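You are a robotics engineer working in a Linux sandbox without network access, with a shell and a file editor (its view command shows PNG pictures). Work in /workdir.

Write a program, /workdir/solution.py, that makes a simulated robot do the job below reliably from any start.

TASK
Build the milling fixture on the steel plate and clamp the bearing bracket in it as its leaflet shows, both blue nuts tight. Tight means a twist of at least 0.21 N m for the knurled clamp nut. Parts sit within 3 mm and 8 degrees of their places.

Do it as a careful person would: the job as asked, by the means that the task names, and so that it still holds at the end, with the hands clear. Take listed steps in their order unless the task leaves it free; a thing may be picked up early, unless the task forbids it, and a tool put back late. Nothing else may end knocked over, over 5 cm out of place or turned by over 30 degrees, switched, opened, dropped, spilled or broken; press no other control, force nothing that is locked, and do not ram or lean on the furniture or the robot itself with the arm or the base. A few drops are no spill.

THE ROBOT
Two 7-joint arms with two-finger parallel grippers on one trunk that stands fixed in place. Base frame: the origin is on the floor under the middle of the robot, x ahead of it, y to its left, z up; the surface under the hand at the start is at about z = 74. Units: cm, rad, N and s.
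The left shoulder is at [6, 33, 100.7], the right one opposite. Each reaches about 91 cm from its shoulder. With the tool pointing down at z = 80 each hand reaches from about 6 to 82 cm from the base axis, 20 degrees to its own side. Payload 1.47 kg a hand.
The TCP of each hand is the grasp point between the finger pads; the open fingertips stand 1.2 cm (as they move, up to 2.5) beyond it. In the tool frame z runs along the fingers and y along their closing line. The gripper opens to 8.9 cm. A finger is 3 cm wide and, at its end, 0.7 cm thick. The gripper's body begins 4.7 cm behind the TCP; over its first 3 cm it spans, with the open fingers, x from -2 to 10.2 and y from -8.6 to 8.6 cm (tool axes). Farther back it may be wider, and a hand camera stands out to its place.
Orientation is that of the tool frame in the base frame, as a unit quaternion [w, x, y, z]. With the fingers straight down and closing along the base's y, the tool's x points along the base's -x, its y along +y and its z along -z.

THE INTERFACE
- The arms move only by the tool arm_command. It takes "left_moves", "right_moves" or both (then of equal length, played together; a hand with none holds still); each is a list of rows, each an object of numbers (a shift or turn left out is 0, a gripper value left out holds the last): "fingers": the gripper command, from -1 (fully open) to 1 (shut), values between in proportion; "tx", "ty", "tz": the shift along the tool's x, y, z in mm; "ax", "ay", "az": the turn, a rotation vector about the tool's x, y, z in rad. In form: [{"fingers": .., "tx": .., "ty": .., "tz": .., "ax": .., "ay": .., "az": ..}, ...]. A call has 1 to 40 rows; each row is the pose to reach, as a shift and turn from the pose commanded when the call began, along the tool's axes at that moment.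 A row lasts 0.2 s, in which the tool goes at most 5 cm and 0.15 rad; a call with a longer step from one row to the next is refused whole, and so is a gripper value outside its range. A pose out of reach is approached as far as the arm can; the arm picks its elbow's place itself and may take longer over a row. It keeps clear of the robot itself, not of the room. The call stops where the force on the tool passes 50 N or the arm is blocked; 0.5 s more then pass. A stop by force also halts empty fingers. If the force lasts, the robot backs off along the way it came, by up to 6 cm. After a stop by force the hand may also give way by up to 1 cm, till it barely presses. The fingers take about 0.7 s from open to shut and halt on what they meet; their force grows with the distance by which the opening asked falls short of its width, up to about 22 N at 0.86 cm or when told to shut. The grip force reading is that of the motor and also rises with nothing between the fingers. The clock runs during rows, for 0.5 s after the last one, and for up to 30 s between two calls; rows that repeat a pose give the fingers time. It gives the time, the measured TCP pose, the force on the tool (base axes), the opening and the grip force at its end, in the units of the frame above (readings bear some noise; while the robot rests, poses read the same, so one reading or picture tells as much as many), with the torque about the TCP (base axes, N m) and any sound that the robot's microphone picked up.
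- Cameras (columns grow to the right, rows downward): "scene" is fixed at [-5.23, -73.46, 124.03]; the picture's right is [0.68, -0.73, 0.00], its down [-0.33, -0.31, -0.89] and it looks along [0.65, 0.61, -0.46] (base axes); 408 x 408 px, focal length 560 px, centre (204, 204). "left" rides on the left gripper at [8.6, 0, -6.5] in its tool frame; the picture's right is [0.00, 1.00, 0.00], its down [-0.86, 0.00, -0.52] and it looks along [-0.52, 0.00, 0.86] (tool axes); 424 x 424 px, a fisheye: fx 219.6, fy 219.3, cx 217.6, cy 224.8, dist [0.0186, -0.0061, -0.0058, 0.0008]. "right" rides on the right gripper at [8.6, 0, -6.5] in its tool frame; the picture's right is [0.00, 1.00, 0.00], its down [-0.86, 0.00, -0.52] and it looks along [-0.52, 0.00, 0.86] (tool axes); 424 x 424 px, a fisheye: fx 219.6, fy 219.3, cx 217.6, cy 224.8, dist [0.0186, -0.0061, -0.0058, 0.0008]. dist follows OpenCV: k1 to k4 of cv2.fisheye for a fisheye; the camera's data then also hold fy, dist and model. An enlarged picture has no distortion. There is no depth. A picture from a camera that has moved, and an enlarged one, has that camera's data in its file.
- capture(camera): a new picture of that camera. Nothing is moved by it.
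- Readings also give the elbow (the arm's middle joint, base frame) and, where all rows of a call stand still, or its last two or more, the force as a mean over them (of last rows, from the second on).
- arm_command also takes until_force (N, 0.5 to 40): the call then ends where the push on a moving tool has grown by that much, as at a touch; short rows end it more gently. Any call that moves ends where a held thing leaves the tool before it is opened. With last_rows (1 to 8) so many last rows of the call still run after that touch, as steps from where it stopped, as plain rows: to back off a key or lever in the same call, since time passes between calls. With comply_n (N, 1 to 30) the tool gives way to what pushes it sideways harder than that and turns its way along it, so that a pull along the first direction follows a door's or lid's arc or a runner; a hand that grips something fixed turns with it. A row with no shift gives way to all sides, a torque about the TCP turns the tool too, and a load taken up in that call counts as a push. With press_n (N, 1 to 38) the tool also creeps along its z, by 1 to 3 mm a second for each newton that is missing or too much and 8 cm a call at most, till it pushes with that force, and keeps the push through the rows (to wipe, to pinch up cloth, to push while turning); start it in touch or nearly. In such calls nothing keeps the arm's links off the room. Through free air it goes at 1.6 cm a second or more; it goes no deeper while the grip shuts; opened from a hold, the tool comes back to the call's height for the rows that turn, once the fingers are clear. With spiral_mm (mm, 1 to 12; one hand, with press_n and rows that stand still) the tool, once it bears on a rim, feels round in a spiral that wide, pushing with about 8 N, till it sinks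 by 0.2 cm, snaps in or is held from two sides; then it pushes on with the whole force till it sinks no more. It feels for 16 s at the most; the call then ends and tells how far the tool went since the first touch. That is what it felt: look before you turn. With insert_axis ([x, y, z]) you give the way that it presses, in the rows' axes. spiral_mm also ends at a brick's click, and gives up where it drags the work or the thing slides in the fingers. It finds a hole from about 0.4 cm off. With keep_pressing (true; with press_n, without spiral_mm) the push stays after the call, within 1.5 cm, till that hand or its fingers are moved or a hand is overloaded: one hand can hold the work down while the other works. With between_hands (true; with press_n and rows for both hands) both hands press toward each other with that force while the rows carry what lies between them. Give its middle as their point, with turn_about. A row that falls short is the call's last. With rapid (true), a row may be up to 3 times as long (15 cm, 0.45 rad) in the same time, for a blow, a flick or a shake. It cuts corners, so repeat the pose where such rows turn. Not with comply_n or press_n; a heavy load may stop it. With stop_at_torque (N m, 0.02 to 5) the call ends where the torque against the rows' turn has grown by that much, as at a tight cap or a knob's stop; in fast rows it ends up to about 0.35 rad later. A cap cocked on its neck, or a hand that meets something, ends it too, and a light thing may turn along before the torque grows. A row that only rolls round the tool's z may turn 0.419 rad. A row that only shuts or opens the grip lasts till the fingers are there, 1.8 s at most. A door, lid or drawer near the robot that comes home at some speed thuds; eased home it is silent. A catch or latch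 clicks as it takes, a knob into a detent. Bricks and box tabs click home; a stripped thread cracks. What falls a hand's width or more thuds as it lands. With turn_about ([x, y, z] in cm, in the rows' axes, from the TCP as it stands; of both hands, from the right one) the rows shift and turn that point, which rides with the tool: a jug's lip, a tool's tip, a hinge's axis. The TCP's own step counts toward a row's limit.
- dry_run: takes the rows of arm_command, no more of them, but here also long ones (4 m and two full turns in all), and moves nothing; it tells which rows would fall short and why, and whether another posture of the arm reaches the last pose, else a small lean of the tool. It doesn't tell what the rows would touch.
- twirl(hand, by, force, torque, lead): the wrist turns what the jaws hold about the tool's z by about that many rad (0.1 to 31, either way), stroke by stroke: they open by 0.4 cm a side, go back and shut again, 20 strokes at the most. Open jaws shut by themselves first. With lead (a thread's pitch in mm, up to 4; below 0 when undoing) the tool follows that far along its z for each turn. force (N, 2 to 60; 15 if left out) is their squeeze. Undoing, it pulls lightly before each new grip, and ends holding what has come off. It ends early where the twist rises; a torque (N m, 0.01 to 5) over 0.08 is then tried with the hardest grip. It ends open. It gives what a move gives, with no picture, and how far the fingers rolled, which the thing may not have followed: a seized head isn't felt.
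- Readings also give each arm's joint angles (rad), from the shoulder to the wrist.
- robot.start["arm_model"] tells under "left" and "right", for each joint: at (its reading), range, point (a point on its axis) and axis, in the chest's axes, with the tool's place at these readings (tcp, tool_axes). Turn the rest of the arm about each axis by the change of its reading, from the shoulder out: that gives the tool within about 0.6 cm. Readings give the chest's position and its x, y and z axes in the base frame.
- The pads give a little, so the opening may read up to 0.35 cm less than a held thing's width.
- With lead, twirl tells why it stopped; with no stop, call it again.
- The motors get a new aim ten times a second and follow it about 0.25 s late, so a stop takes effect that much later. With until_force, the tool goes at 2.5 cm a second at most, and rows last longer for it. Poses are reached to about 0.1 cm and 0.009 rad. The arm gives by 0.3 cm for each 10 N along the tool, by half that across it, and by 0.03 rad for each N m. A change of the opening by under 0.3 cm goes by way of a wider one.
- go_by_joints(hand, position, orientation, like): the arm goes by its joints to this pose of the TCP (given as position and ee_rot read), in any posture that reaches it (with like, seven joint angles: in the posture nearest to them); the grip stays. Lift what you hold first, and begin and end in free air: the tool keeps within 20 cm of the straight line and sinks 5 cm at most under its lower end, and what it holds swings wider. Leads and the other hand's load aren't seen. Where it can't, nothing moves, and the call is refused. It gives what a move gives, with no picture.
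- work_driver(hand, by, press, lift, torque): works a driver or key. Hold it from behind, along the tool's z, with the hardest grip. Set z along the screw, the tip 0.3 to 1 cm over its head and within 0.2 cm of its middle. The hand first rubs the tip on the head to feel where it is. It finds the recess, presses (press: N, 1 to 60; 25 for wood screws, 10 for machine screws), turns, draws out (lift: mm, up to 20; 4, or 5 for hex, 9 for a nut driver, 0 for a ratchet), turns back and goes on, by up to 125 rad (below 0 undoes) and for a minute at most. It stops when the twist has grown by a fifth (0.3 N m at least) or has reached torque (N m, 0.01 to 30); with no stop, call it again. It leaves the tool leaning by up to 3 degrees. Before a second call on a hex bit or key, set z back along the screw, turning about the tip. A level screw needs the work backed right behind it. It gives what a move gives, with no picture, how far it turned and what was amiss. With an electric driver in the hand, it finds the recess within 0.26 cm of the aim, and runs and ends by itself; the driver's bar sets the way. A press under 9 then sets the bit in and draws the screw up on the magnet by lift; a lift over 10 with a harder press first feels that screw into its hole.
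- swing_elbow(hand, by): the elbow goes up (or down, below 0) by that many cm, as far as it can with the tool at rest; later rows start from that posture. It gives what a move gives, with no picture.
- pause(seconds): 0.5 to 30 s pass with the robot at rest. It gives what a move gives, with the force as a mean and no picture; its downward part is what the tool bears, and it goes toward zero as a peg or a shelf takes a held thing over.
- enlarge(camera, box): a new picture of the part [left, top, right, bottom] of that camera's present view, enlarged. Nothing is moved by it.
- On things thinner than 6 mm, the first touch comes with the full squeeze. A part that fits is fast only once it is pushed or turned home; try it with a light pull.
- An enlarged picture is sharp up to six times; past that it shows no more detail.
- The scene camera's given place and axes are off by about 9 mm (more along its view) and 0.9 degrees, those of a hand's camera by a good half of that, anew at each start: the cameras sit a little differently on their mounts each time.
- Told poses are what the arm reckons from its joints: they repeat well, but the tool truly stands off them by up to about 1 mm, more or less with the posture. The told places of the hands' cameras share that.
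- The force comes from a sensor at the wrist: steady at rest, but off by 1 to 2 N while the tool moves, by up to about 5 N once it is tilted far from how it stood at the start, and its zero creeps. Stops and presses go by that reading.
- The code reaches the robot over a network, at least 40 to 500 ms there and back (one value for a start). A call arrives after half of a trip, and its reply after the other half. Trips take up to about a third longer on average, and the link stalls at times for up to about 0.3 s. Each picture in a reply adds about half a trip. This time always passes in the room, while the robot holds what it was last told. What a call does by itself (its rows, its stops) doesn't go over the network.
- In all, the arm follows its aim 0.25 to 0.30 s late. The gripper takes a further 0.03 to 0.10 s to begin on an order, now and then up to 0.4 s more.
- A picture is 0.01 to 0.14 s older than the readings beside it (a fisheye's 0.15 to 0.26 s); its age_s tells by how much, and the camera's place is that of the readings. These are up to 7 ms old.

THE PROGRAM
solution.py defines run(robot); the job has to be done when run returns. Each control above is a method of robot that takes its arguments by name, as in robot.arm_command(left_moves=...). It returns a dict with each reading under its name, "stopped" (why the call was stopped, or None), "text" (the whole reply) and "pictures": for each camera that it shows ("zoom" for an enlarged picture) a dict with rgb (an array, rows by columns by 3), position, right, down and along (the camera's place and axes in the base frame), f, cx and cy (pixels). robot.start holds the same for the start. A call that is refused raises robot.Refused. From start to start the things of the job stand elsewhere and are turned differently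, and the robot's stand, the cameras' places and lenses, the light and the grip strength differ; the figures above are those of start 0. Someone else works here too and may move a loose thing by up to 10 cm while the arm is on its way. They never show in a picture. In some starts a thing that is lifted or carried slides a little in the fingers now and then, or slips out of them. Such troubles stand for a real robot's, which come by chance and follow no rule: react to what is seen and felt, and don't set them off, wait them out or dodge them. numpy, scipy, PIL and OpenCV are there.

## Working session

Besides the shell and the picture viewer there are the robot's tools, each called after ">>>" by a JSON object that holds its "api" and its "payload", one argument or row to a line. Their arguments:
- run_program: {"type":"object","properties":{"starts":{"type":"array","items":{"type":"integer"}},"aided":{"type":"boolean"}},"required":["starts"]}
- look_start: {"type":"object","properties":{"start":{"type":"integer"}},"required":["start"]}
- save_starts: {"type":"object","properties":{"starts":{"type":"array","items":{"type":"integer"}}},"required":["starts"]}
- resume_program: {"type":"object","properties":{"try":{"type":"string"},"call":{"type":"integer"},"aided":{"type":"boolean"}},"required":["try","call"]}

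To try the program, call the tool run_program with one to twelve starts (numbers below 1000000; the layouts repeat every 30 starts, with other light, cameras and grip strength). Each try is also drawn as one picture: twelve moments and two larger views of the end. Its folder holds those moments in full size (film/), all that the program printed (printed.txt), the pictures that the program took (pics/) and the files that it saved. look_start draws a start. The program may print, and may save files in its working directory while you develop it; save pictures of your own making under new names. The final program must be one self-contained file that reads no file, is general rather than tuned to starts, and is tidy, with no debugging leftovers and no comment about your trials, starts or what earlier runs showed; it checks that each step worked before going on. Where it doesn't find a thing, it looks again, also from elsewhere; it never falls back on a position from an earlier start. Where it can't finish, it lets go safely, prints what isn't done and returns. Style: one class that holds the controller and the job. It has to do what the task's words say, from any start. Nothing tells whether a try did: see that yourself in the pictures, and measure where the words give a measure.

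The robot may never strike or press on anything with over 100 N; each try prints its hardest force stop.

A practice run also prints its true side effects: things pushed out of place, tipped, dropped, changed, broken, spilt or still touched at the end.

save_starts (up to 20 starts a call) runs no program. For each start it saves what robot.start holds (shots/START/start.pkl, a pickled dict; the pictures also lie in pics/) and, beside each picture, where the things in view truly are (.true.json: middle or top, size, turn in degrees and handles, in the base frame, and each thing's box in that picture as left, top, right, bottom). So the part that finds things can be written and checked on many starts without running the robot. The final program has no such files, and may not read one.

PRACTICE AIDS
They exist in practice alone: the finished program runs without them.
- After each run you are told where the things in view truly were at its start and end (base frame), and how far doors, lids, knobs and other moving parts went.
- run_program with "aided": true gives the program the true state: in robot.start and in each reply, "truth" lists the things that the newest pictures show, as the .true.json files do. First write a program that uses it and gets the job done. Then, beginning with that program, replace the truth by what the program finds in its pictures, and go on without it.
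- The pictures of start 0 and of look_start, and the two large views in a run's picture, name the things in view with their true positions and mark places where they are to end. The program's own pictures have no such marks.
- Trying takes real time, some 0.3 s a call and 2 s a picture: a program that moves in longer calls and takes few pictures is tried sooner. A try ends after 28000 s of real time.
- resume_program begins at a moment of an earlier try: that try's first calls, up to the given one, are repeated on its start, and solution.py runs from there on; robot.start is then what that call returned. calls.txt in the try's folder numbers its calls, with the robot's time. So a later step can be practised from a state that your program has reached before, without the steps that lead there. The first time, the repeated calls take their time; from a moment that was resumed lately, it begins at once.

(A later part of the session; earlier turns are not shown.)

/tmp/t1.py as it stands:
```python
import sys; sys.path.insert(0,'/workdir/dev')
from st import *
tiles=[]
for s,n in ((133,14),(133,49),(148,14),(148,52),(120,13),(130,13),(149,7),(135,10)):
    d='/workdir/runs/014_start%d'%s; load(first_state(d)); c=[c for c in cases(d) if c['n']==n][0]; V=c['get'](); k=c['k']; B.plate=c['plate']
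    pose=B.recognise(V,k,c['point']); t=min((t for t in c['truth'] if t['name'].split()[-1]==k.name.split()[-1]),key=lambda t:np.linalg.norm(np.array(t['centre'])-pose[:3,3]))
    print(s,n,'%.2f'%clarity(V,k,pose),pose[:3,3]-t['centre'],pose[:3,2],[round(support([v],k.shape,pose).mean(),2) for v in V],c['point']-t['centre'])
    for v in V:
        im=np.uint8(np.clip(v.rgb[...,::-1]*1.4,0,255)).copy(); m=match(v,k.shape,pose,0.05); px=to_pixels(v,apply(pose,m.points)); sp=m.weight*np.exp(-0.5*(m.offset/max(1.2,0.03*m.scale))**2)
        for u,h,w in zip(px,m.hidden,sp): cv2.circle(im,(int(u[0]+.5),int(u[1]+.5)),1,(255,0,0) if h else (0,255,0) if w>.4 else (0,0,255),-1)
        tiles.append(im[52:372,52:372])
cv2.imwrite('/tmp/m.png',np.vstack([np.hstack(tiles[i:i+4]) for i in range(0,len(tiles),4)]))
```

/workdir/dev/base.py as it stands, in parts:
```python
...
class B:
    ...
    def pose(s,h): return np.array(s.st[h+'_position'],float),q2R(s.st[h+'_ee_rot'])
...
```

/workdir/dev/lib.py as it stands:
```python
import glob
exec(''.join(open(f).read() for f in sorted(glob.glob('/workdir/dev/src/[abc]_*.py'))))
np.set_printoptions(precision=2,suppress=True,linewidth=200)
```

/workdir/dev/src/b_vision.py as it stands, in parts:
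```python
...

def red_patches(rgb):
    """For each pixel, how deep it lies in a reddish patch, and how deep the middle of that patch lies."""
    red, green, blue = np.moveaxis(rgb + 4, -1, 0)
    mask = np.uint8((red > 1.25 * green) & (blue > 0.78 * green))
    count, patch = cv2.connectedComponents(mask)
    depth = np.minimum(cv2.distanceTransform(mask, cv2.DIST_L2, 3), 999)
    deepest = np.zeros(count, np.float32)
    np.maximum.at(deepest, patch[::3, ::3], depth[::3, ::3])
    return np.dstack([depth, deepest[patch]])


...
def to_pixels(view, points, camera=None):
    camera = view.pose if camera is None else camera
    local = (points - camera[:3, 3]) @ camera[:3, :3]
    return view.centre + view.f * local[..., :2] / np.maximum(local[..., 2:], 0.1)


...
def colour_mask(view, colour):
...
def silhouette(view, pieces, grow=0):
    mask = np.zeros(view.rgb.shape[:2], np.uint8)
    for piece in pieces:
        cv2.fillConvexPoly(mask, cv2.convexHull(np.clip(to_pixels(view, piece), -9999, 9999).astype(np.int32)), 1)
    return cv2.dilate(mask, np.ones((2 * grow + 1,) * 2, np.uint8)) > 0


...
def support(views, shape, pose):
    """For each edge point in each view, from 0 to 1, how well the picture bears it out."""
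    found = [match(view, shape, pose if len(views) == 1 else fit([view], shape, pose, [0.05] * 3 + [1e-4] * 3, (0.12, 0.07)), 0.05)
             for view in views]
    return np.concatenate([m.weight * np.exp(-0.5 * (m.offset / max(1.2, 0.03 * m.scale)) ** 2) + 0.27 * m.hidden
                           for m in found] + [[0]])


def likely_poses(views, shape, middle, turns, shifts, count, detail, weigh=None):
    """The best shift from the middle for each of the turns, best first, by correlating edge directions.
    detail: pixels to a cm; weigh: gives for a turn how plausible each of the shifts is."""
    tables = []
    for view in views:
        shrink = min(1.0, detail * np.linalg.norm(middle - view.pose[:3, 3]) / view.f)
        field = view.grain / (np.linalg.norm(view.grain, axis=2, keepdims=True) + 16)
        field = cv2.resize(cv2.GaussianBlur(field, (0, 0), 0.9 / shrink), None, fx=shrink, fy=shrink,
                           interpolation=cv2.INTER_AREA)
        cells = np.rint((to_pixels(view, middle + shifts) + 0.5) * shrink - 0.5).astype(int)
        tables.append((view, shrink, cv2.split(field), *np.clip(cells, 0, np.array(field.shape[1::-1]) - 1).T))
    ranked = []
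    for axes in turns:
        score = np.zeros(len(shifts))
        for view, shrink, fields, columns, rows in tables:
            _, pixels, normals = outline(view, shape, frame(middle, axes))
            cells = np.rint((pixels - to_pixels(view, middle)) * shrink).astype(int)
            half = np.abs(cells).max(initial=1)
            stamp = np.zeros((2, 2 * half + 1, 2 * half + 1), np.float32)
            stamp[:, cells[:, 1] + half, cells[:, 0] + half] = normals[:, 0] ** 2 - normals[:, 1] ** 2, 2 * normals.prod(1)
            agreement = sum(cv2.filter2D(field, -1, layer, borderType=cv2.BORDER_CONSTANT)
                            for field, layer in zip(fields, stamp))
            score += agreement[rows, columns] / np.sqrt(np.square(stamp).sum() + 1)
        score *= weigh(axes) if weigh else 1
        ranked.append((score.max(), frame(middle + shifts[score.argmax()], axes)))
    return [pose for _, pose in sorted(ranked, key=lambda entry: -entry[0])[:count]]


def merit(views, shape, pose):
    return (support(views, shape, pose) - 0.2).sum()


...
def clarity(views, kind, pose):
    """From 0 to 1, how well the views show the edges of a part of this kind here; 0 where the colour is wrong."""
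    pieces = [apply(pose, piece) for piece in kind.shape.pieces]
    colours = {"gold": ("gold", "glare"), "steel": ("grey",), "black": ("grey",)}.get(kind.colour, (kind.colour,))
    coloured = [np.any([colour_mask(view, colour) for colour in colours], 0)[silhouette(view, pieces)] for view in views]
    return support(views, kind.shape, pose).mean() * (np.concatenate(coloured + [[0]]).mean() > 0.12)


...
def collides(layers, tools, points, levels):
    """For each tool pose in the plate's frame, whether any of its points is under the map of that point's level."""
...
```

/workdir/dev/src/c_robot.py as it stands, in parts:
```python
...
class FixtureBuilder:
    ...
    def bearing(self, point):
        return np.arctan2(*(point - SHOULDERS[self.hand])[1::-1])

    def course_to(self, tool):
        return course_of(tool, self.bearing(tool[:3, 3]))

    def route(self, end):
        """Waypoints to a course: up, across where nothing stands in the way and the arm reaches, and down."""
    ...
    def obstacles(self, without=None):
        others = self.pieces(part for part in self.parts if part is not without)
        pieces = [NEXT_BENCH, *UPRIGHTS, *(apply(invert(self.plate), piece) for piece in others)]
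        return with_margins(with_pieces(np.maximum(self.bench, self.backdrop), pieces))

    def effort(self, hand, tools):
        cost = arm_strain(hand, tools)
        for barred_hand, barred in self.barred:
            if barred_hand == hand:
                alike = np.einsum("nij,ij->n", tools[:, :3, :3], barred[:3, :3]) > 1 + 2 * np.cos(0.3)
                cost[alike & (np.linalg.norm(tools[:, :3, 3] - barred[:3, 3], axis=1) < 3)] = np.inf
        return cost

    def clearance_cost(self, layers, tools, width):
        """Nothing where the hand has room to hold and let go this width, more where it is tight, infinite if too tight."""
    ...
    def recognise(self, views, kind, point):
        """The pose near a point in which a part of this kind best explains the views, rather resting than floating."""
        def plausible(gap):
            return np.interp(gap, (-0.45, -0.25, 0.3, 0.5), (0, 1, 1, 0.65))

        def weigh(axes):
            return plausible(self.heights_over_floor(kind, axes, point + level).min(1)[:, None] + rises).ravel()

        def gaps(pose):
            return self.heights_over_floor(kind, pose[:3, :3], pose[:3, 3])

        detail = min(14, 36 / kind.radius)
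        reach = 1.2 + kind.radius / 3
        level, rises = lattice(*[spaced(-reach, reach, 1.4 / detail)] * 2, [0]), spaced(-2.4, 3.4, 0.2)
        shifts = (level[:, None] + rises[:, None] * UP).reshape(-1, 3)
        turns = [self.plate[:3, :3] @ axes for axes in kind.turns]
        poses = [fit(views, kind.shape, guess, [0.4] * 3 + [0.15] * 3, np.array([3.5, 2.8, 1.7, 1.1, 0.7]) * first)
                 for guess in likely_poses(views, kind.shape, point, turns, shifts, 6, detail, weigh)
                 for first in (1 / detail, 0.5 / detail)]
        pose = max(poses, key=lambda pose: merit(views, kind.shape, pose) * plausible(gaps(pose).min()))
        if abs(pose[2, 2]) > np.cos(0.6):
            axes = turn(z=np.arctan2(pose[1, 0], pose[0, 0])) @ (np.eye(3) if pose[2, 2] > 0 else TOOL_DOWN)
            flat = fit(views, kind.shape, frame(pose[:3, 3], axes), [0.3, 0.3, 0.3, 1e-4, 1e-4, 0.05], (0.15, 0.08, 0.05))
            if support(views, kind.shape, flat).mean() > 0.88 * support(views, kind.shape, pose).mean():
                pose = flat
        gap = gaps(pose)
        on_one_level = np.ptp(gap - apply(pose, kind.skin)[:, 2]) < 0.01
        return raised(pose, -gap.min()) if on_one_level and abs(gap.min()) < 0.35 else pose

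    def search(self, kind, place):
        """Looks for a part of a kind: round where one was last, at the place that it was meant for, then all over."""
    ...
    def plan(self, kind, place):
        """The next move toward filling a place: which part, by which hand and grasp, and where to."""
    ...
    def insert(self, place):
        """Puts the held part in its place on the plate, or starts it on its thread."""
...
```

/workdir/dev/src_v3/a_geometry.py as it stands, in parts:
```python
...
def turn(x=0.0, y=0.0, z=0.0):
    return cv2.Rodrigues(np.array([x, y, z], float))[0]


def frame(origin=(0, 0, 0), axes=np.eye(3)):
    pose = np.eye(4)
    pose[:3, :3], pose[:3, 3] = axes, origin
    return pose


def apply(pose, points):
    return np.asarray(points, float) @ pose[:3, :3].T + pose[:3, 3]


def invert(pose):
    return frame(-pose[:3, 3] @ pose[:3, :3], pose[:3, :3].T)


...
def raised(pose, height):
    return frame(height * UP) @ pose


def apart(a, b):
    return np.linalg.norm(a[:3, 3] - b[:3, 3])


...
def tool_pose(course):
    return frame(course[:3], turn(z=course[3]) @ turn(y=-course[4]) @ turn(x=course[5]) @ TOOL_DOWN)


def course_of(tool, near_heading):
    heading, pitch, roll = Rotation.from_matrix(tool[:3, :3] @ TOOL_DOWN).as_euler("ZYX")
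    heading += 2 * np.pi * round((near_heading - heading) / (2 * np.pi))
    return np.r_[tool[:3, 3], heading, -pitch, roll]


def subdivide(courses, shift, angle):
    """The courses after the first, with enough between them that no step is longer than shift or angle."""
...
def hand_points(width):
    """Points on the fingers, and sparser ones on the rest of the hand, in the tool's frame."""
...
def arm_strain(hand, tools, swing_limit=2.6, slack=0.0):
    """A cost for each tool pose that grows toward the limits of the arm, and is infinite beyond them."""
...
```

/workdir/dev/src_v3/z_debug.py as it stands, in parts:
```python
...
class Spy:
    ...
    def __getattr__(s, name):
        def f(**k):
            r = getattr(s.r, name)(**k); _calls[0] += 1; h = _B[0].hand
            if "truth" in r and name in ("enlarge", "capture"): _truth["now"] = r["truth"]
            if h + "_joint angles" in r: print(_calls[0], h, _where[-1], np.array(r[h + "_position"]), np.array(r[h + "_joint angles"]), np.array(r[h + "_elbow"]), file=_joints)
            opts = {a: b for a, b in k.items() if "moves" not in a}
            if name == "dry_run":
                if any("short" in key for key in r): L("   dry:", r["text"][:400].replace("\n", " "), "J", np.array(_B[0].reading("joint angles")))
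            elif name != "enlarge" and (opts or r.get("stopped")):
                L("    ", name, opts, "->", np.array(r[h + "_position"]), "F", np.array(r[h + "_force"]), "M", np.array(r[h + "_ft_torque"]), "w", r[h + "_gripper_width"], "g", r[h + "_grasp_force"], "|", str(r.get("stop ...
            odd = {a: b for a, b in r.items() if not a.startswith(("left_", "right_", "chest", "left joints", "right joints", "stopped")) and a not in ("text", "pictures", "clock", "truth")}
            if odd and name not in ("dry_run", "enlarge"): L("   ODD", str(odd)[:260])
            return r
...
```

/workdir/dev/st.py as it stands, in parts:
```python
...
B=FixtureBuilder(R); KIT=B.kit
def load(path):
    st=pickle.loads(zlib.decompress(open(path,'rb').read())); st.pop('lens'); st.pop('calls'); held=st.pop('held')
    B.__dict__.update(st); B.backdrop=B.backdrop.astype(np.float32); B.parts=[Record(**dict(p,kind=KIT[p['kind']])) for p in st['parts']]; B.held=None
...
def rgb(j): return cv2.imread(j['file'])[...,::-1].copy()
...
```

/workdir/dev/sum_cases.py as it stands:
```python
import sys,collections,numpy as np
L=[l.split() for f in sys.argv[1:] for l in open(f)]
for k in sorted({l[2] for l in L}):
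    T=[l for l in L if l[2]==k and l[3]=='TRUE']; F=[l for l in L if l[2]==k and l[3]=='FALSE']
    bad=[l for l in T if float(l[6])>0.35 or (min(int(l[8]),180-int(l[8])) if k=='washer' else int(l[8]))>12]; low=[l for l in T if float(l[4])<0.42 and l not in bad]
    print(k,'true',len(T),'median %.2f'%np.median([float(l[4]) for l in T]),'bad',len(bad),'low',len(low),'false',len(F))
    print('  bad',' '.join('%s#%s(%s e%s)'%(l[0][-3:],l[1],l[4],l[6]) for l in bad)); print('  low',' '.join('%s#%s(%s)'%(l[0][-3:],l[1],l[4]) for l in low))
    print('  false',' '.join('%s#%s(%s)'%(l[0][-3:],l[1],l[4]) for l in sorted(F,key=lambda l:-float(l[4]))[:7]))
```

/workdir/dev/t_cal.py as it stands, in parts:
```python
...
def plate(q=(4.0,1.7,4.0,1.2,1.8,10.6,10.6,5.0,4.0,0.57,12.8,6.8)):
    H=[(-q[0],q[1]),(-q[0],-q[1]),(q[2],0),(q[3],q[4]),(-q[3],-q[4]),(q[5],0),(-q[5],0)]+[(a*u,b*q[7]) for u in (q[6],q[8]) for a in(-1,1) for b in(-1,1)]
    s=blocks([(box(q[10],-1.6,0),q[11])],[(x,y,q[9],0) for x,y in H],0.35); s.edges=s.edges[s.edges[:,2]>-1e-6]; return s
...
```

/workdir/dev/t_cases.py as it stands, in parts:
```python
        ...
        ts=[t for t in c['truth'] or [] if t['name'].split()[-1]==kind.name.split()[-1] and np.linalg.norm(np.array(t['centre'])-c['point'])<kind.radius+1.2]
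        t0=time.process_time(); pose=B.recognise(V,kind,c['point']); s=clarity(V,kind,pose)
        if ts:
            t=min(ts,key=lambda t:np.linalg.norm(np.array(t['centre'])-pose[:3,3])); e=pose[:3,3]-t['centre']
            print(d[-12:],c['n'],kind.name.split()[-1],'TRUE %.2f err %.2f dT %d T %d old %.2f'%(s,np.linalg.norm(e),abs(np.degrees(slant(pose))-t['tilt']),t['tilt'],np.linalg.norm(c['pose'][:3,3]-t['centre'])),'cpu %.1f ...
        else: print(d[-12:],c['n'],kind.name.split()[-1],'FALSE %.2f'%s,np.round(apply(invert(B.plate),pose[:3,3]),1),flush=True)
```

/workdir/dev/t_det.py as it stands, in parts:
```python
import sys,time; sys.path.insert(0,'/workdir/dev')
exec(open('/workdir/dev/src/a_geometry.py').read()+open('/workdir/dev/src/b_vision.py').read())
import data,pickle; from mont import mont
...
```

View /tmp/m.png

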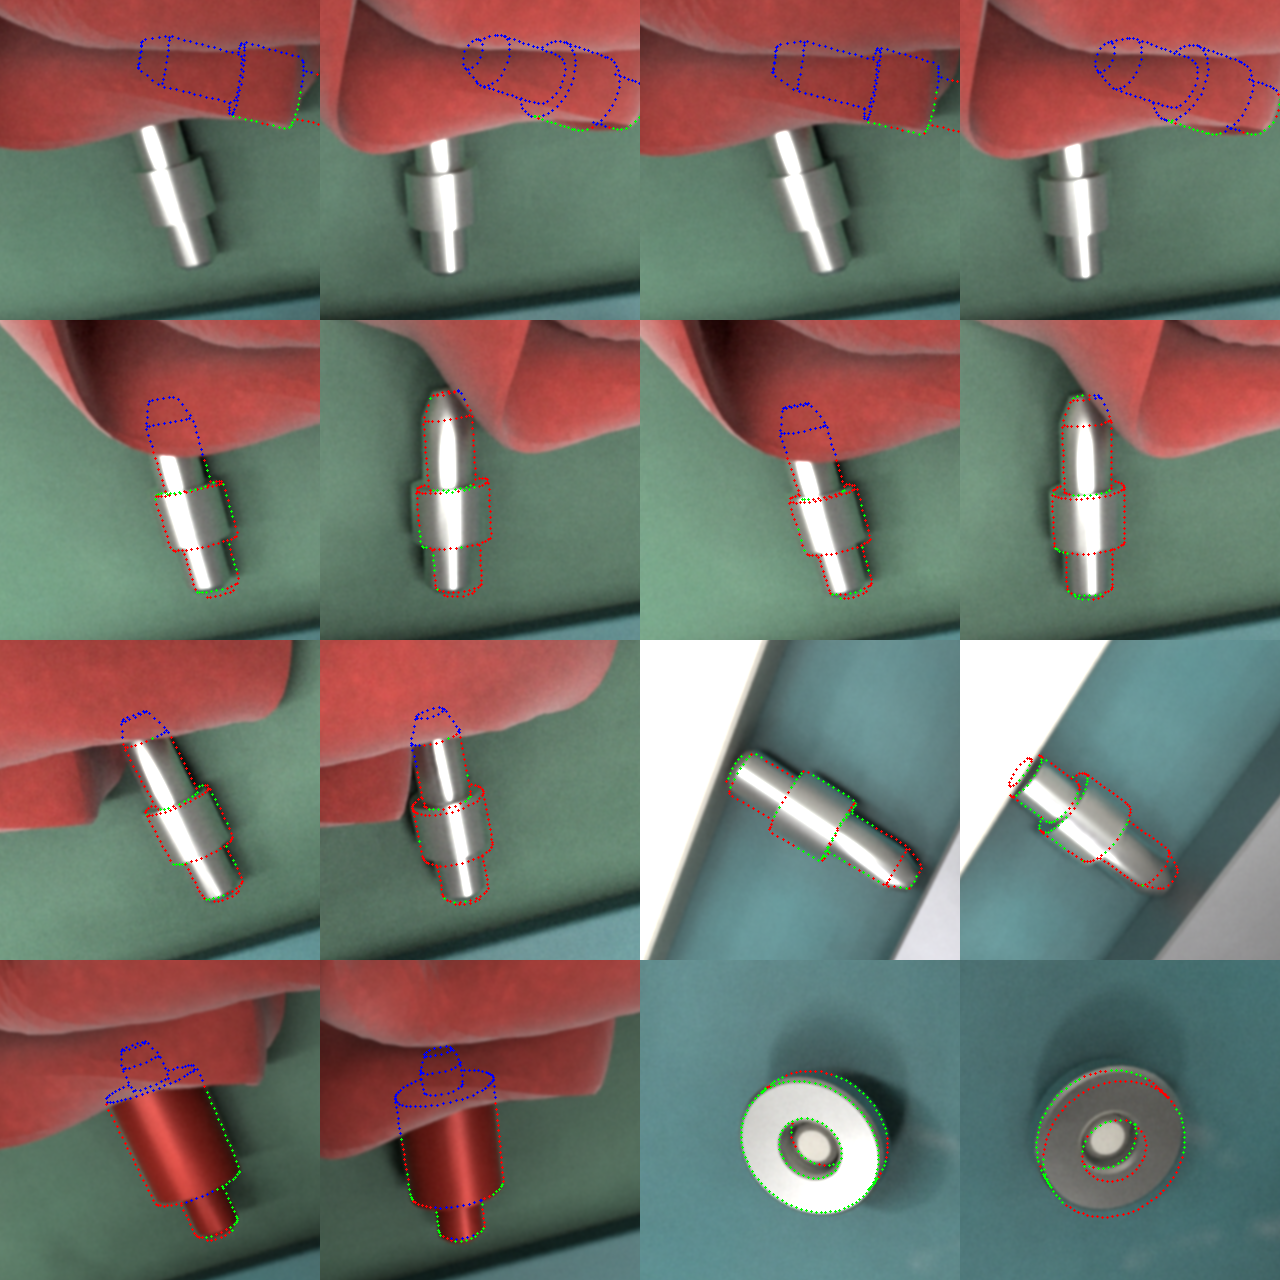

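```bash
cd /workdir && python3 - <<'E'
p='dev/src/b_vision.py'; s=open(p).read()
s=s.replace("+ 0.27 * m.hidden","+ 0.2 * m.hidden")
s=s.replace('''def likely_poses(views, shape, middle, turns, shifts, count, detail, weigh=None):
    """The best shift from the middle for each of the turns, best first, by correlating edge directions.
    detail: pixels to a cm; weigh: gives for a turn how plausible each of the shifts is."""
    tables = []
    for view in views:
        shrink = min(1.0, detail * np.linalg.norm(middle - view.pose[:3, 3]) / view.f)
        field = view.grain / (np.linalg.norm(view.grain, axis=2, keepdims=True) + 16)
''','''def painted(view, colour):
    """Where the view shows what may be a part of this colour."""
    shades = {"gold": ("gold", "glare"), "steel": ("grey",), "black": ("grey",)}.get(colour, (colour,))
    return np.any([colour_mask(view, shade) for shade in shades], 0)


def centre_surround(pieces, size, rim):
    """A kernel for the mean within pieces given in pixels, less the mean over a rim round them."""
    inside = np.zeros(size, np.uint8)
    for piece in pieces:
        cv2.fillConvexPoly(inside, cv2.convexHull(np.rint(piece).astype(np.int32)), 1)
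    around = cv2.dilate(inside, np.ones((2 * rim + 1,) * 2, np.uint8)) - inside
    return np.float32(inside / max(inside.sum(), 1) - around / max(around.sum(), 1))


def contrast(view, kind, pose):
    """How much more of a part's colour shows within its silhouette than round it."""
    pieces = [to_pixels(view, apply(pose, piece)) for piece in kind.shape.pieces]
    rim = round(0.35 * view.f / apart(pose, view.pose))
    return centre_surround(pieces, view.rgb.shape[:2], rim)[painted(view, kind.colour)].sum()


def likely_poses(views, shape, middle, turns, shifts, count, detail, weigh=None, colour=None):
    """The best shift from the middle for each of the turns, best first, by correlating edge directions, and the colour
    if it is given. detail: pixels to a cm; weigh: gives for a turn how plausible each of the shifts is."""
    tables = []
    for view in views:
        shrink = min(1.0, detail * np.linalg.norm(middle - view.pose[:3, 3]) / view.f)
        field = view.grain / (np.linalg.norm(view.grain, axis=2, keepdims=True) + 16)
        if colour:
            field = np.dstack([field, np.float32(painted(view, colour))])
''')
s=s.replace('''            half = np.abs(cells).max(initial=1)
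            stamp = np.zeros((2, 2 * half + 1, 2 * half + 1), np.float32)
            stamp[:, cells[:, 1] + half, cells[:, 0] + half] = normals[:, 0] ** 2 - normals[:, 1] ** 2, 2 * normals.prod(1)
            agreement = sum(cv2.filter2D(field, -1, layer, borderType=cv2.BORDER_CONSTANT)
                            for field, layer in zip(fields, stamp))
            score += agreement[rows, columns] / np.sqrt(np.square(stamp).sum() + 1)
''','''            rim = round(0.35 * detail) if colour else 0
            half = np.abs(cells).max(initial=1) + rim
            stamp = np.zeros((3, 2 * half + 1, 2 * half + 1), np.float32)
            stamp[:2, cells[:, 1] + half, cells[:, 0] + half] = normals[:, 0] ** 2 - normals[:, 1] ** 2, 2 * normals.prod(1)
            size = np.square(stamp).sum() + 1
            if colour:
                pieces = [(to_pixels(view, middle + piece @ axes.T) - to_pixels(view, middle)) * shrink for piece in shape.pieces]
                stamp[2] = COLOUR_WEIGHT * size * centre_surround([piece + half for piece in pieces], stamp.shape[1:], rim)
            agreement = sum(cv2.filter2D(field, -1, layer, borderType=cv2.BORDER_CONSTANT)
                            for field, layer in zip(fields, stamp))
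            score += agreement[rows, columns] / np.sqrt(size)
''')
s=s.replace('''    pieces = [apply(pose, piece) for piece in kind.shape.pieces]
    colours = {"gold": ("gold", "glare"), "steel": ("grey",), "black": ("grey",)}.get(kind.colour, (kind.colour,))
    coloured = [np.any([colour_mask(view, colour) for colour in colours], 0)[silhouette(view, pieces)] for view in views]
''','''    pieces = [apply(pose, piece) for piece in kind.shape.pieces]
    coloured = [painted(view, kind.colour)[silhouette(view, pieces)] for view in views]
''')
s=s.replace('''def red_patches(rgb):''','''COLOUR_WEIGHT = 0.3


def red_patches(rgb):''')
open(p,'w').write(s)
p='dev/src/c_robot.py'; s=open(p).read()
s=s.replace("turns, shifts, 6, detail, weigh)","turns, shifts, 6, detail, weigh, kind.colour)")
s=s.replace('''        pose = max(poses, key=lambda pose: merit(views, kind.shape, pose) * plausible(gaps(pose).min()))
''','''        pose = max(poses, key=lambda pose: worth(pose) * plausible(gaps(pose).min()))
''')
s=s.replace('''        detail = min(14, 36 / kind.radius)
''','''        def worth(pose):
            return (support(views, kind.shape, pose) - 0.2 + COLOUR_WEIGHT * np.mean([contrast(view, kind, pose) for view in views])).sum()

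        detail = min(14, 36 / kind.radius)
''')
open(p,'w').write(s)
E
sed -i "s/print(s,n,'%.2f'%clarity(V,k,pose),/print(s,n,'%.2f'%clarity(V,k,pose),'c%.2f'%np.mean([contrast(v,k,pose) for v in V]),/; s/\[round(support(\[v\],k.shape,pose).mean(),2) for v in V\],//" /tmp/t1.py; time python3 /tmp/t1.py
```

```text
133 14 0.43 c0.56 [0.12 0.07 0.05] [ 1.  0. -0.] [-0.19 -0.28  0.3 ]
133 49 0.43 c0.56 [0.12 0.08 0.06] [1. 0. 0.] [-0.08 -0.38  0.3 ]
148 14 0.29 c0.58 [ 0.01 -0.11  0.06] [ 1.   -0.01 -0.06] [-0.21 -0.06  0.3 ]
148 52 0.45 c0.63 [0.12 0.06 0.05] [ 1.   -0.06 -0.  ] [-0.14 -0.15  0.3 ]
120 13 0.37 c0.65 [-0.1   0.08  0.06] [ 1.   -0.    0.02] [-0.37 -0.12  0.3 ]
130 13 0.38 c0.59 [ 0.13  0.18 -0.06] [-0.09 -1.   -0.02] [0.15 0.19 0.2 ]
149 7 0.44 c0.55 [-0.04 -0.09  0.  ] [ 1.   -0.02 -0.01] [-0.08 -0.06  0.01]
135 10 0.57 c0.89 [ 0.02 -0.04  0.13] [-0.  0.  1.] [-0.01  0.02 -0.1 ]
real	0m28.026s
user	0m27.599s
sys	0m0.195s
```

```bash
cd /workdir && python3 - <<'E'
p='dev/t_cases.py'; s=open(p).read()
s=s.replace("s=clarity(V,kind,pose)","s=clarity(V,kind,pose); cc='c %.2f e %.2f'%(np.mean([contrast(v,kind,pose) for v in V]),support(V,kind.shape,pose).mean())")
s=s.replace("'cpu %.1f'%(time.process_time()-t0),flush","'cpu %.1f'%(time.process_time()-t0),cc,flush").replace("pose[:3,3]),1),flush","pose[:3,3]),1),cc,flush")
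open(p,'w').write(s)
E
(python3 dev/t_cases.py pin,post,washer 0/2 > /tmp/b0.txt; python3 dev/t_cases.py pad,nut,strap,bracket 0/2 > /tmp/b2.txt) > /dev/null 2>&1 &
(python3 dev/t_cases.py pin,post,washer 1/2 > /tmp/b1.txt; touch /tmp/b1.done; python3 dev/t_cases.py pad,nut,strap,bracket 1/2 > /tmp/b3.txt) > /dev/null 2>&1 &
sleep 560; ls /tmp/b1.done; python3 dev/sum_cases.py /tmp/b0.txt /tmp/b1.txt
```

```text
/tmp/b1.done
pin true 61 median 0.69 bad 0 low 6 false 109
  bad 
  low 100#14(0.41) 147#14(0.40) 148#37(0.36) 120#13(0.37) 130#13(0.38) 148#14(0.29)
  false 120#41(0.28) 133#193(0.26) 120#33(0.26) 133#50(0.26) 108#20(0.25) 108#17(0.25) 133#66(0.25)
post true 57 median 0.72 bad 0 low 3 false 26
  bad 
  low 149#6(0.39) 149#57(0.38) 149#3(0.39)
  false 149#8(0.32) 149#4(0.30) 149#65(0.29) 149#60(0.28) 149#71(0.27) 149#85(0.27) 149#74(0.26)
washer true 48 median 0.65 bad 0 low 0 false 12
  bad 
  low 
  false 135#108(0.43) 135#84(0.37) 135#87(0.37) 135#90(0.36) 135#97(0.32) 135#103(0.29) 135#82(0.27)
```

```bash
cd /workdir && cat > /tmp/sc.py <<'E'
import sys,numpy as np
L=[l.split() for f in sys.argv[1:] for l in open(f)]
for k in sorted({l[2] for l in L}):
    for tf in ('TRUE','FALSE'):
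        A=[(float(l[4]),float(l[-3]),l[0][-3:]+'#'+l[1]) for l in L if l[2]==k and l[3]==tf]
        A.sort(key=lambda a:(a[0]+0.25*max(a[1],0))*(1 if tf=='TRUE' else -1))
        print(k,tf,' '.join('%s(%.2f,%.2f)'%(a[2],a[0],a[1]) for a in A[:7]))
E
python3 /tmp/sc.py /tmp/b0.txt /tmp/b1.txt; grep -E '135 (108|84|87|97) ' /tmp/b[01].txt
```

```text
pin TRUE 148#14(0.29,0.58) 148#37(0.36,0.63) 130#13(0.38,0.59) 120#13(0.37,0.65) 100#14(0.41,0.61) 133#49(0.43,0.56) 133#14(0.43,0.56)
pin FALSE 133#50(0.26,0.39) 133#15(0.23,0.48) 148#82(0.24,0.44) 133#54(0.22,0.51) 120#41(0.28,0.26) 108#15(0.23,0.44) 133#66(0.25,0.36)
post TRUE 149#6(0.39,0.54) 149#57(0.38,0.58) 149#3(0.39,0.57) 149#66(0.43,0.54) 149#80(0.43,0.55) 149#7(0.44,0.55) 119#3(0.45,0.58)
post FALSE 149#8(0.32,0.36) 149#4(0.30,0.31) 149#65(0.29,0.30) 149#85(0.27,0.35) 149#60(0.28,0.30) 149#71(0.27,0.33) 149#62(0.24,0.44)
washer TRUE 133#11(0.54,0.90) 133#10(0.54,0.90) 135#10(0.57,0.89) 117#11(0.58,0.89) 130#10(0.60,0.87) 141#13(0.61,0.87) 112#15(0.61,0.88)
washer FALSE 135#84(0.37,0.32) 135#90(0.36,0.33) 135#87(0.37,0.25) 135#108(0.43,0.00) 135#82(0.27,0.43) 135#83(0.27,0.43) 135#85(0.26,0.44)
/tmp/b0.txt:014_start135 84 washer FALSE 0.37 [ 5.5 16.4 -1.7] c 0.32 e 0.37
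/tmp/b0.txt:014_start135 108 washer FALSE 0.43 [8.8 0.8 1.6] c 0.00 e 0.43
/tmp/b1.txt:014_start135 87 washer FALSE 0.37 [ 4.4 16.2 -1.7] c 0.25 e 0.37
/tmp/b1.txt:014_start135 97 washer FALSE 0.32 [8.8 0.8 1.7] c 0.00 e 0.32
```

```bash
cd /workdir && cat > /tmp/t2.py <<'E'
import sys; sys.path.insert(0,'/workdir/dev')
from st import *
for d,st,pl in (('014_start130',338,0),('014_start126',478,1)):
    load('/workdir/runs/%s/state_%d.z'%(d,st)); k=KIT[4]; place=k.places[pl]
    step=B.plan(k,place); part=step.part; print(step.hand,step.cost,course_of(step.tool,0),course_of(step.target,0))
    for dg in ([0,0,0],[0.04,0,0.03],[-0.04,0,0],[0,0,0.05]):
        part.grip=frame(dg)@invert(step.grasp); part.width=step.width; B.hand=step.hand
        goal=B.plate@place; tools=goal@k.alike@invert(part.grip); layers=B.obstacles(part)
        room=np.minimum(*(B.clearance_cost(layers, raised(tools, rise), part.width) + 8 * rise for rise in (0, 0.25)))
        print(dg,'room',room,'effort',B.effort(B.hand,tools),'above',arm_strain(B.hand,raised(tools,3.6),np.pi,0.3))
E
python3 /tmp/t2.py
```

```text
right 1.6091101727235944 [ 79.52 -36.83  77.63   1.     0.17  -0.  ] [72.08 -5.53 82.02  1.56  0.17  0.  ]
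[0, 0, 0] room [0.  0.  0.  0.4 0.4] effort [0.26 0.16 0.75 0.15  inf] above [0.33 0.17 1.06 0.15  inf]
[0.04, 0, 0.03] room [0.  0.  0.  0.4 0.4] effort [0.26 0.16 0.74 0.15  inf] above [0.33 0.17 1.05 0.15  inf]
[-0.04, 0, 0] room [0.  0.  0.  0.4 0.4] effort [0.26 0.16 0.76 0.15  inf] above [0.33 0.18 1.08 0.15  inf]
[0, 0, 0.05] room [0.  0.  0.  0.4 0.4] effort [0.26 0.16 0.75 0.15  inf] above [0.33 0.17 1.07 0.15  inf]
right 1.8266551733702854 [59.52  0.87 77.7   0.01 -0.17  0.  ] [72.09 -1.24 82.02 -1.56 -0.17  0.  ]
[0, 0, 0] room [0. 0. 0. 0. 0.] effort [1.08  inf 0.57  inf 0.47] above [1.4   inf 0.65  inf 0.49]
[0.04, 0, 0.03] room [0.  0.  0.  0.4 0.4] effort [1.09  inf 0.58  inf 0.47] above [1.42  inf 0.65  inf 0.49]
[-0.04, 0, 0] room [0. 0. 0. 0. 0.] effort [1.07  inf 0.57  inf 0.47] above [1.39  inf 0.64  inf 0.49]
[0, 0, 0.05] room [0. 0. 0. 0. 0.] effort [1.08  inf 0.57  inf 0.47] above [1.41  inf 0.65  inf 0.49]
```

```bash
cd /workdir && cat > /tmp/t2.py <<'E'
import sys; sys.path.insert(0,'/workdir/dev')
from st import *
for d,st,pl in (('014_start130',338,0),('014_start126',478,1)):
    load('/workdir/runs/%s/state_%d.z'%(d,st)); k=KIT[4]; place=k.places[pl]
    step=B.plan(k,place); part=step.part
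    part.grip=invert(step.grasp); part.width=step.width; B.hand=step.hand; B.held=part; B.readings[B.hand+'_gripper_width']=2.4
    start=B.commanded[B.hand]=B.course_to(raised(step.tool,2.5)); end=B.course_to(raised(step.target,3.6)); print(start,end,B.route(end))
    points=np.vstack([*hand_points(2.4),apply(part.grip,k.skin)]); layers=B.obstacles(part)
    for inward, lift in product((0, 7), (0, 3, 5, 8, 12)):
        height = min(start[2], end[2]) + lift
        tops = [np.r_[course[:2], max(course[2], height), course[3:]] for course in (start, end)]
        pulled = [top - np.r_[turn(z=B.bearing(top[:3])) @ [inward, 0, 0], 0, 0, 0] for top in tops]
        across = [tops[0], *(pulled if inward else []), tops[1]]
        tools = np.array([tool_pose(course) for course in subdivide([tops[0], *across], 1.5, 0.1)])
        strain = arm_strain(B.hand, tools, swing_limit=np.pi, slack=0.3); col=collides(layers, invert(B.plate) @ tools, points, 3)
        print(inward,lift,''.join('.SCB'[int(a)+2*int(b)] for a,b in zip(~np.isfinite(strain),col)))
E
python3 /tmp/t2.py
```

```text
[ 79.52 -36.83  80.13   1.     0.17  -0.  ] [72.08 -5.53 85.62  1.56  0.17  0.  ] None
0 0 CCCCCCCCCCCCCCCCCCCCCCC
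0 3 ...........CCCCCCCCCCCC
0 5 ............CCCCC.CCCCC
0 8 S......................
0 12 SSSS...................
7 0 CCCCCCCCCCCCCCCCCCCCC.......CCC
7 3 ..........C..CCCCCCC........CCC
7 5 .............CCCCCCC........CCC
7 8 S..............................
7 12 S..............................
[59.52  0.87 80.2   0.01 -0.17  0.  ] [72.09 -1.24 85.62 -1.56 -0.17  0.  ] None
0 0 CCCCCCCC...CCCCCC
0 3 ...........CCCCCC
0 5 ............CCCCC
0 8 ...............SS
0 12 ...........SSSSSS
7 0 CCCCCCCCCCCCC...........CCC
7 3 ........................CCC
7 5 ........................CCC
7 8 ..........................S
7 12 ..........................S
```

```bash
cd /workdir && python3 - <<'E'
import re,glob
for d in sorted(glob.glob('/workdir/runs/014_start*')):
    L=open(d+'/log.txt').read().split('\n'); seq=[]; out=[]
    for l in L:
        m=re.search(r'load \[(.*?)\] w (\S+) h (\S+)',l)
        if m: seq.append((float(m.group(1).split()[3]),float(m.group(2))))
        if '] ease_round' in l:
            k=max(i for i,s in enumerate(seq) if s[1]>3.3); out.append(' '.join('%d'%round(100*(s[0]-seq[k][0])) for s in seq[k+1:]))
        if '] tighten' in l: out.append('|'); seq=[]
    print(d[-3:],' ; '.join(out).replace('; | ;','||'))
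E
cat /tmp/b2.txt /tmp/b3.txt | wc -l
```

```text
120 1 2 3 4 4 2 3 3 2 2 2 1 2 2 3 4 3 3 3 3 3 3 3 3 3 3 3 4 3 2 ; -17 -7 19 30 41 || 4 3 1 3 3 2 3 0 1 2 -2 2 2 3 3 1 2 3 2 2 2 3 3 3 2 2 3 2 3 3 ; 9 10 13 13 14 19 15 19 19 21 23 23 25 27 26 33 || 20 21 11 9 6 5 4 1 0 -2 -9 -12 -12 4 11 42 ; |
126 8 13 10 8 -1 -2 -4 -7 -6 -10 -3 17 30 20 31 || 1 3 3 2 3 3 2 4 3 3 1 3 3 1 -1 3 3 3 4 2 4 2 3 4 1 4 3 3 3 2 ; 20 19 19 12 9 6 4 -1 1 -3 -9 -17 3 14 37 || 19 23 22 19 20 15 13 3 4 1 0 0 -4 -10 -3 13 15 35 ; |
130 2 3 1 4 4 3 3 4 2 2 3 3 4 4 4 4 2 4 3 3 4 3 4 4 4 3 2 -2 4 4 ; 5 1 -1 -4 -6 -10 7 12 16 19 20 22 23 25 28 29 33 || 24 21 14 15 11 9 5 0 0 -6 -13 10 29 40 || 4 1 -5 -3 -10 8 22 28 25 32 ; |
133 
135 
138 2 3 0 3 2 4 2 3 2 2 2 2 2 2 2 1 1 2 2 3 2 1 2 2 -1 3 3 3 3 4 ; 26 43 || 27 26 19 21 21 16 16 8 5 4 -6 -2 -8 -14 4 20 41 || 2 4 2 -3 -6 -14 12 31 ; |
141 -1 -2 0 2 1 -3 0 0 1 1 0 0 -1 2 0 1 -1 -1 0 1 0 1 0 2 0 3 1 5 2 2 ; 19 19 20 19 18 19 13 12 10 8 -1 -1 -8 -3 22 24 26 31 || -3 -1 4 4 7 4 4 7 7 6 4 7 8 12 8 7 9 9 10 10 12 15 13 18 11 12 16 7 15 8 ; 3 1 5 4 10 2 9 5 9 6 9 10 11 10 11 11 12 10 10 9 14 12 13 16 11 10 14 19 13 14 ; 2 1 6 11 8 6 6 11 11 10 11 13 14 10 15 12 17 17 12 15 12 9 15 14 16 15 15 16 19 22 ; -2 0 2 3 1 2 2 3 8 4 5 11 12 11 10 11 12 15 13 14 16 14 22 22 25 19 24 24 28 32 || 25 27 26 31 ; |
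142 27 22 15 18 13 7 7 6 1 -4 -7 14 29 48 || 3 3 4 2 3 3 3 2 3 3 3 3 2 3 3 0 3 4 4 3 3 4 4 4 2 3 3 4 1 4 ; 10 7 6 6 2 -2 -6 7 16 20 20 21 22 21 27 29 28 31 || 18 38 ; |
143 -3 -13 8 27 42 || 9 12 15 12 13 16 16 17 16 14 15 7 8 4 3 -3 -3 -11 9 15 24 22 25 16 26 33 || 28 24 24 18 17 12 10 9 6 2 0 -7 -10 6 21 36 ; |
147 1 2 2 2 2 3 1 1 0 3 2 2 2 1 2 3 3 3 2 2 3 3 2 0 2 2 0 3 3 3 ; 31 || 31 || 24 23 23 17 15 14 8 7 6 0 -6 -6 -7 14 30 ; |
148 4 4 3 2 4 3 2 1 2 3 2 3 3 4 2 3 2 3 4 4 4 4 2 3 4 3 3 3 3 3 ; 41 || 3 3 3 3 3 3 3 3 2 3 3 3 3 3 3 3 3 3 4 4 2 3 4 2 3 2 3 2 3 2 ; -4 -8 13 30 44 || 20 16 9 2 7 4 2 -5 -9 19 41 ; |
149 1 3 -1 3 2 1 2 3 3 3 2 2 3 4 3 3 3 3 3 4 4 3 3 3 3 3 0 3 2 3 ; 12 11 15 16 18 18 22 22 22 18 18 16 14 10 9 2 2 -1 -7 11 21 23 31 || 0 3 2 1 3 3 3 3 3 3 3 3 3 3 2 2 2 3 3 2 3 3 3 2 3 3 3 2 1 2 ; 12 13 14 14 16 19 19 21 23 25 31 || 26 30 ; |
62
```

```bash
cd /workdir && n=$(grep -n '] tighten' runs/014_start141/log.txt | cut -d: -f1 | tr '\n' ' '); set -- $n; sed -n "$(($1+1)),$2p" runs/014_start141/log.txt | grep -v dry | awk '/load/{c++; if (c%5!=1 && $0 !~ /w 3\./) next} {print}' | cut -c1-175 | tail -52
```

```text
[1250 c725]      arm_command {'stop_at_torque': 0.12} -> [76.71  0.44 84.17] F [-3.1  2.4 -0.8] M [-0.12 -0.11  0.07] w 2.76 g 27.8 | None
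[1254 c726]     load [-0.7   0.5  -0.1   0.04] w 4.0 h -1.30
[1254 c727] stroke_limits nut[77.04 -0.5  82.05] T0 => [ 0.4 -1.3] nut [77.04 -0.5  82.05] cpu0.1
[1259 c730]      arm_command {'stop_at_torque': 0.12} -> [76.7   0.42 84.09] F [-2.8  0.4 -0.6] M [ 0.05 -0.13  0.01] w 2.76 g 27.7 | None
[1265 c732] stroke_limits nut[77.03 -0.51 82.02] T0 => [ 0.4 -1.3] nut [77.03 -0.51 82.02] cpu0.1
[1269 c735]      arm_command {'stop_at_torque': 0.12} -> [76.71  0.44 84.04] F [-1.9  2.7 -0.5] M [-0.08 -0.15  0.01] w 2.76 g 27.8 | None
[1273 c735]     load [-1.9   2.7  -0.5   0.02] w 2.76 h -1.30
[1274 c737] stroke_limits nut[77.02 -0.49 81.99] T0 => [ 0.4 -1.3] nut [77.02 -0.49 81.99] cpu0.1
[1278 c740]      arm_command {'stop_at_torque': 0.12} -> [76.7   0.41 84.05] F [ 1.1 -0.5 -0.6] M [-0.02 -0.13  0.06] w 2.76 g 27.7 | None
[1283 c742] stroke_limits nut[77.04 -0.5  81.95] T0 => [ 0.4 -1.3] nut [77.04 -0.5  81.95] cpu0.1
[1286 c743]     load [-1.4  -0.4  -0.2  -0.02] w 4.0 h 0.40
[1287 c745]      arm_command {'stop_at_torque': 0.12} -> [76.06 -0.52 84.01] F [-1.7  1.8  0.2] M [ 0.05 -0.24  0.  ] w 2.76 g 28.3 | stopped in row 4 (left hand): the torque 
[1290 c747] stroke_limits nut[77.04 -0.5  81.95] T0 => [ 0.38 -1.23] nut [77.04 -0.5  81.95] cpu0.1
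[1295 c751]     load [-5.5   4.    2.2  -0.07] w 2.99 h 0.31
[1300 c756]     load [-5.9   4.8   1.9  -0.02] w 2.99 h 0.14
[1305 c761]     load [-8.1   5.1   2.2   0.01] w 2.99 h -0.04
[1310 c766]     load [-4.9   3.8   1.9   0.03] w 2.96 h -0.21
[1315 c771]     load [-4.6   2.7   1.4   0.09] w 2.96 h -0.39
[1320 c776]     load [-2.   1.   1.1  0.1] w 2.96 h -0.56
[1323 c779] ease_round nut[77.04 -0.5  81.95] T0 -1.23 [-1.6   0.   -0.3  -0.06] => 0.17  cpu0.2
[1324 c780]     load [-1.7   0.2  -0.5   0.07] w 3.95 h -0.67
[1324 c781] stroke_limits nut[77.04 -0.5  81.93] T0 => [ 0.34 -1.27] nut [77.04 -0.5  81.93] cpu0.1
[1326 c782]     load [-1.7   0.   -0.1  -0.05] w 3.95 h 0.34
[1332 c787]     load [ 0.3   2.8  -3.2  -0.01] w 2.96 h 0.20
[1337 c792]     load [-1.8   2.5  -5.9   0.04] w 2.96 h 0.02
[1342 c797]     load [ -1.2    0.6  -10.2    0.05] w 2.96 h -0.15
[1348 c802]     load [-1.7   0.4  -8.6   0.05] w 2.91 h -0.33
[1353 c807]     load [-2.8  -0.7  -6.9   0.11] w 2.89 h -0.50
[1358 c812]     load [-0.7  -3.   -5.5   0.08] w 2.76 h -0.68
[1359 c813] ease_round nut[77.04 -0.5  81.93] T0 -1.27 [-1.7   0.   -0.1  -0.05] => 0.18  cpu0.2
[1361 c815] stroke_limits nut[77.04 -0.5  81.9 ] T0 => [ 0.39 -1.22] nut [77.04 -0.5  81.9 ] cpu0.1
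[1366 c818]     load [-1.1  -1.5   1.1  -0.06] w 2.99 h 0.36
[1371 c823]     load [ 1.9  -2.9   1.7  -0.02] w 2.99 h 0.18
[1376 c828]     load [ 2.7  -3.4   3.2   0.03] w 2.99 h 0.01
[1381 c833]     load [ 1.3  -2.5   4.3   0.04] w 2.96 h -0.17
[1386 c838]     load [ 1.1  -2.5   4.8   0.04] w 2.96 h -0.34
[1391 c843]     load [-1.2  -2.5   6.1   0.07] w 2.96 h -0.52
[1395 c847] ease_round nut[77.04 -0.5  81.9 ] T0 -1.22 [-1.6   0.4   0.   -0.08] => 0.22  cpu0.2
[1395 c847]     load [-1.4  -2.2   5.9   0.14] w 2.96 h -0.66
[1397 c848]     load [-1.    0.2  -0.7   0.04] w 3.95 h -0.66
[1397 c849] stroke_limits nut[77.04 -0.5  81.88] T0 => [ 0.35 -1.26] nut [77.04 -0.5  81.88] cpu0.1
[1400 c850]     load [-1.1  -0.1   0.2  -0.02] w 3.95 h 0.35
[1404 c854]     load [-1.2 -3.3 -1.1  0. ] w 2.96 h 0.24
[1409 c859]     load [-4.4  -1.5  -1.6   0.01] w 2.96 h 0.07
[1414 c864]     load [-8.2 -0.8 -1.4  0.1] w 2.96 h -0.11
[1419 c869]     load [-6.2  -1.5  -3.2   0.13] w 2.96 h -0.28
[1424 c874]     load [-8.1  0.  -3.9  0.2] w 2.96 h -0.46
[1429 c879]     load [-5.2  -0.6  -6.5   0.22] w 2.96 h -0.63
[1432 c881] ease_round nut[77.04 -0.5  81.88] T0 -1.26 [-1.1  -0.1   0.2  -0.02] => 0.32  cpu0.2
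[1435 c885]    shows#85 shows_in_place nut [76.99 -0.31 81.82] T0 0.57   err [-0.01  0.19 -0.08] trueT0
[1435 c885] shows_in_place nut[77.04 -0.5  81.82] T0 => True  cpu0.1
[1435 c885] tighten nut[77.04 -0.5  81.82] T0 =>   cpu5.1
```

```bash
cd /workdir && python3 - <<'E'
import re,glob
for d in sorted(glob.glob('/workdir/runs/014_start*')):
    L=open(d+'/log.txt').read().split('\n'); out=[]
    for i,l in enumerate(L):
        if '] ease_round' in l:
            t=float(re.search(r'=> (\S+)',l).group(1)); v=[float(re.search(r'load \[(.*?)\]',x).group(1).split()[3]) for x in L[i+1:i+4] if 'load [' in x]
            if t>0.25: out.append('%.2f/%.2f(idle %.2f>%.2f)'%(t,v[0]-v[1],float(re.search(r'\[([^\[]*?)\] =>',l).group(1).split()[3]),v[1]))
    print(d[-3:],' '.join(out))
E
```

```text
Traceback (most recent call last):
  File "<stdin>", line 7, in <module>
IndexError: list index out of range
```

```bash
cd /workdir && python3 - <<'E'
import re,glob
for d in sorted(glob.glob('/workdir/runs/014_start*')):
    L=open(d+'/log.txt').read().split('\n'); out=[]
    for i,l in enumerate(L):
        if '] ease_round' in l:
            t=float(re.search(r'=> (\S+)',l).group(1)); v=[float(re.search(r'load \[(.*?)\]',x).group(1).split()[3]) for x in L[i+1:i+4] if 'load [' in x]
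            if len(v)>1: out.append('%.2f/%.2f(idle %.2f>%.2f)'%(t,v[0]-v[1],float(re.search(r'\[([^\[]*?)\] =>',l).group(1).split()[3]),v[1]))
    print(d[-3:],' '.join(out))
E
grep -E 'load .* w (3\.9|4\.)' runs/014_start141/log.txt | awk '{print $(NF-4), $NF}' | tr -d ']' | tr '\n' ';' | cut -c1-1500; echo;  grep -E 'load .* w (3\.9|4\.)' runs/014_start126/log.txt | awk '{print $(NF-4), $NF}' | tr -d ']' | tr '\n' ';' | cut -c1-700
```

```text
120 0.04/0.03(idle 0.02>0.01) 0.04/0.02(idle 0.02>0.03)
126 0.04/0.02(idle 0.01>0.01)
130 0.04/0.03(idle -0.02>-0.01)
133 
135 
138 0.04/0.03(idle -0.00>0.01)
141 0.05/0.02(idle -0.02>-0.02) 0.17/-0.05(idle -0.06>0.07) 0.18/0.03(idle -0.05>0.06) 0.22/0.10(idle -0.08>0.04)
142 0.04/0.04(idle -0.02>-0.02)
143 
147 0.03/0.02(idle 0.01>0.02)
148 0.04/0.02(idle -0.02>-0.01) 0.04/0.02(idle -0.01>-0.01)
149 0.04/0.03(idle 0.03>0.03) 0.03/0.02(idle 0.03>0.03)
-0.05 0.89;0.01 -1.35;-0.04 0.91;0.02 -1.42;-0.03 0.85;0.04 -1.42;-0.05 0.85;0.05 -1.42;-0.06 0.85;0.03 -1.42;-0.02 0.85;0.01 -1.42;-0.05 0.84;0.03 -1.43;-0.05 0.85;0.04 -1.43;-0.02 0.84;0.06 -1.43;-0.05 0.84;0.06 -1.43;-0.04 0.84;0.05 -1.43;-0.07 0.84;-0.03 0.43;-0.02 0.90;-0.02 -0.15;-0.07 0.91;0.04 -1.42;-0.07 0.85;0.02 -1.42;-0.05 0.85;0.01 -1.42;-0.08 0.85;0.01 -1.29;-0.02 -0.09;-0.07 0.36;0.07 -1.25;-0.03 0.36; -1.25;-0.09 0.35;0.06 -1.26;-0.07 0.35;0.07 -1.26;-0.03 0.34;0.09 -1.27;-0.01 0.34;0.05 -1.27;-0.08 0.33;0.07 -1.28;-0.06 0.33;0.08 -1.28;-0.08 0.42;0.09 -1.29;-0.03 0.42;0.07 -1.29;-0.1 0.41;0.13 -1.29;-0.05 0.41;0.06 -1.29;-0.07 0.41;0.02 -1.29;-0.06 0.41;0.09 -1.29;-0.01 0.41;0.06 -1.29;-0.1 0.41;0.06 -1.30;-0.02 0.41;0.04 -1.30;-0.05 0.41;0.1 -1.30;-0.11 0.40;0.07 -1.30;-0.08 0.40;0.09 -1.30;-0.02 0.40; 0.08;-0.06 0.38;0.07 -0.67;-0.05 0.34;0.06 -0.71;-0.08 0.39;0.04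 -0.66;-0.02 0.35;-0.03 0.88;

 1.58;-0.02 -0.66;-0.01 1.52;-0.01 -0.66;-0.01 1.52;-0.02 -0.65;0.01 1.52;-0.03 -0.66;-0.01 1.52;-0.03 -0.66;0.03 1.61;-0.04 -0.65; 1.62;-0.04 -0.65;0.02 1.52;-0.03 -0.65; 1.52;-0.06 -0.66;0.01 1.62;-0.03 -0.65;0.02 1.62;-0.06 -0.65;0.02 1.61;-0.03 -0.65;0.03 1.62;-0.04 -0.65; 1.62;-0.07 -0.65;0.04 1.62;-0.08 -0.65;0.01 1.62;-0.07 0.15;0.01 1.35;0.02 1.97;0.01 -2.61;0.01 2.03;0.01 -2.61;0.01 2.03;0.01 -2.61;0.02 2.03;0.01 -2.61;0.02 2.03;0.01 -2.61;0.02 2.03;0.01 -2.62;0.01 2.02;0.01 2.02;0.01 2.06;0.01 1.01;0.02 2.05;0.01 -2.53;0.01 2.01;0.01 -2.57;0.02 1.97;0.01 -2.61;0.01 2.03;0.01 -2.61;0.01 2.03;0.02 -2.61;0.01 2.03; -2.61;0.02 2.03;0.01 -2.61;0.02 2.03; -2.61;0.01 2.03;0.01 -2.61;0.01 
```

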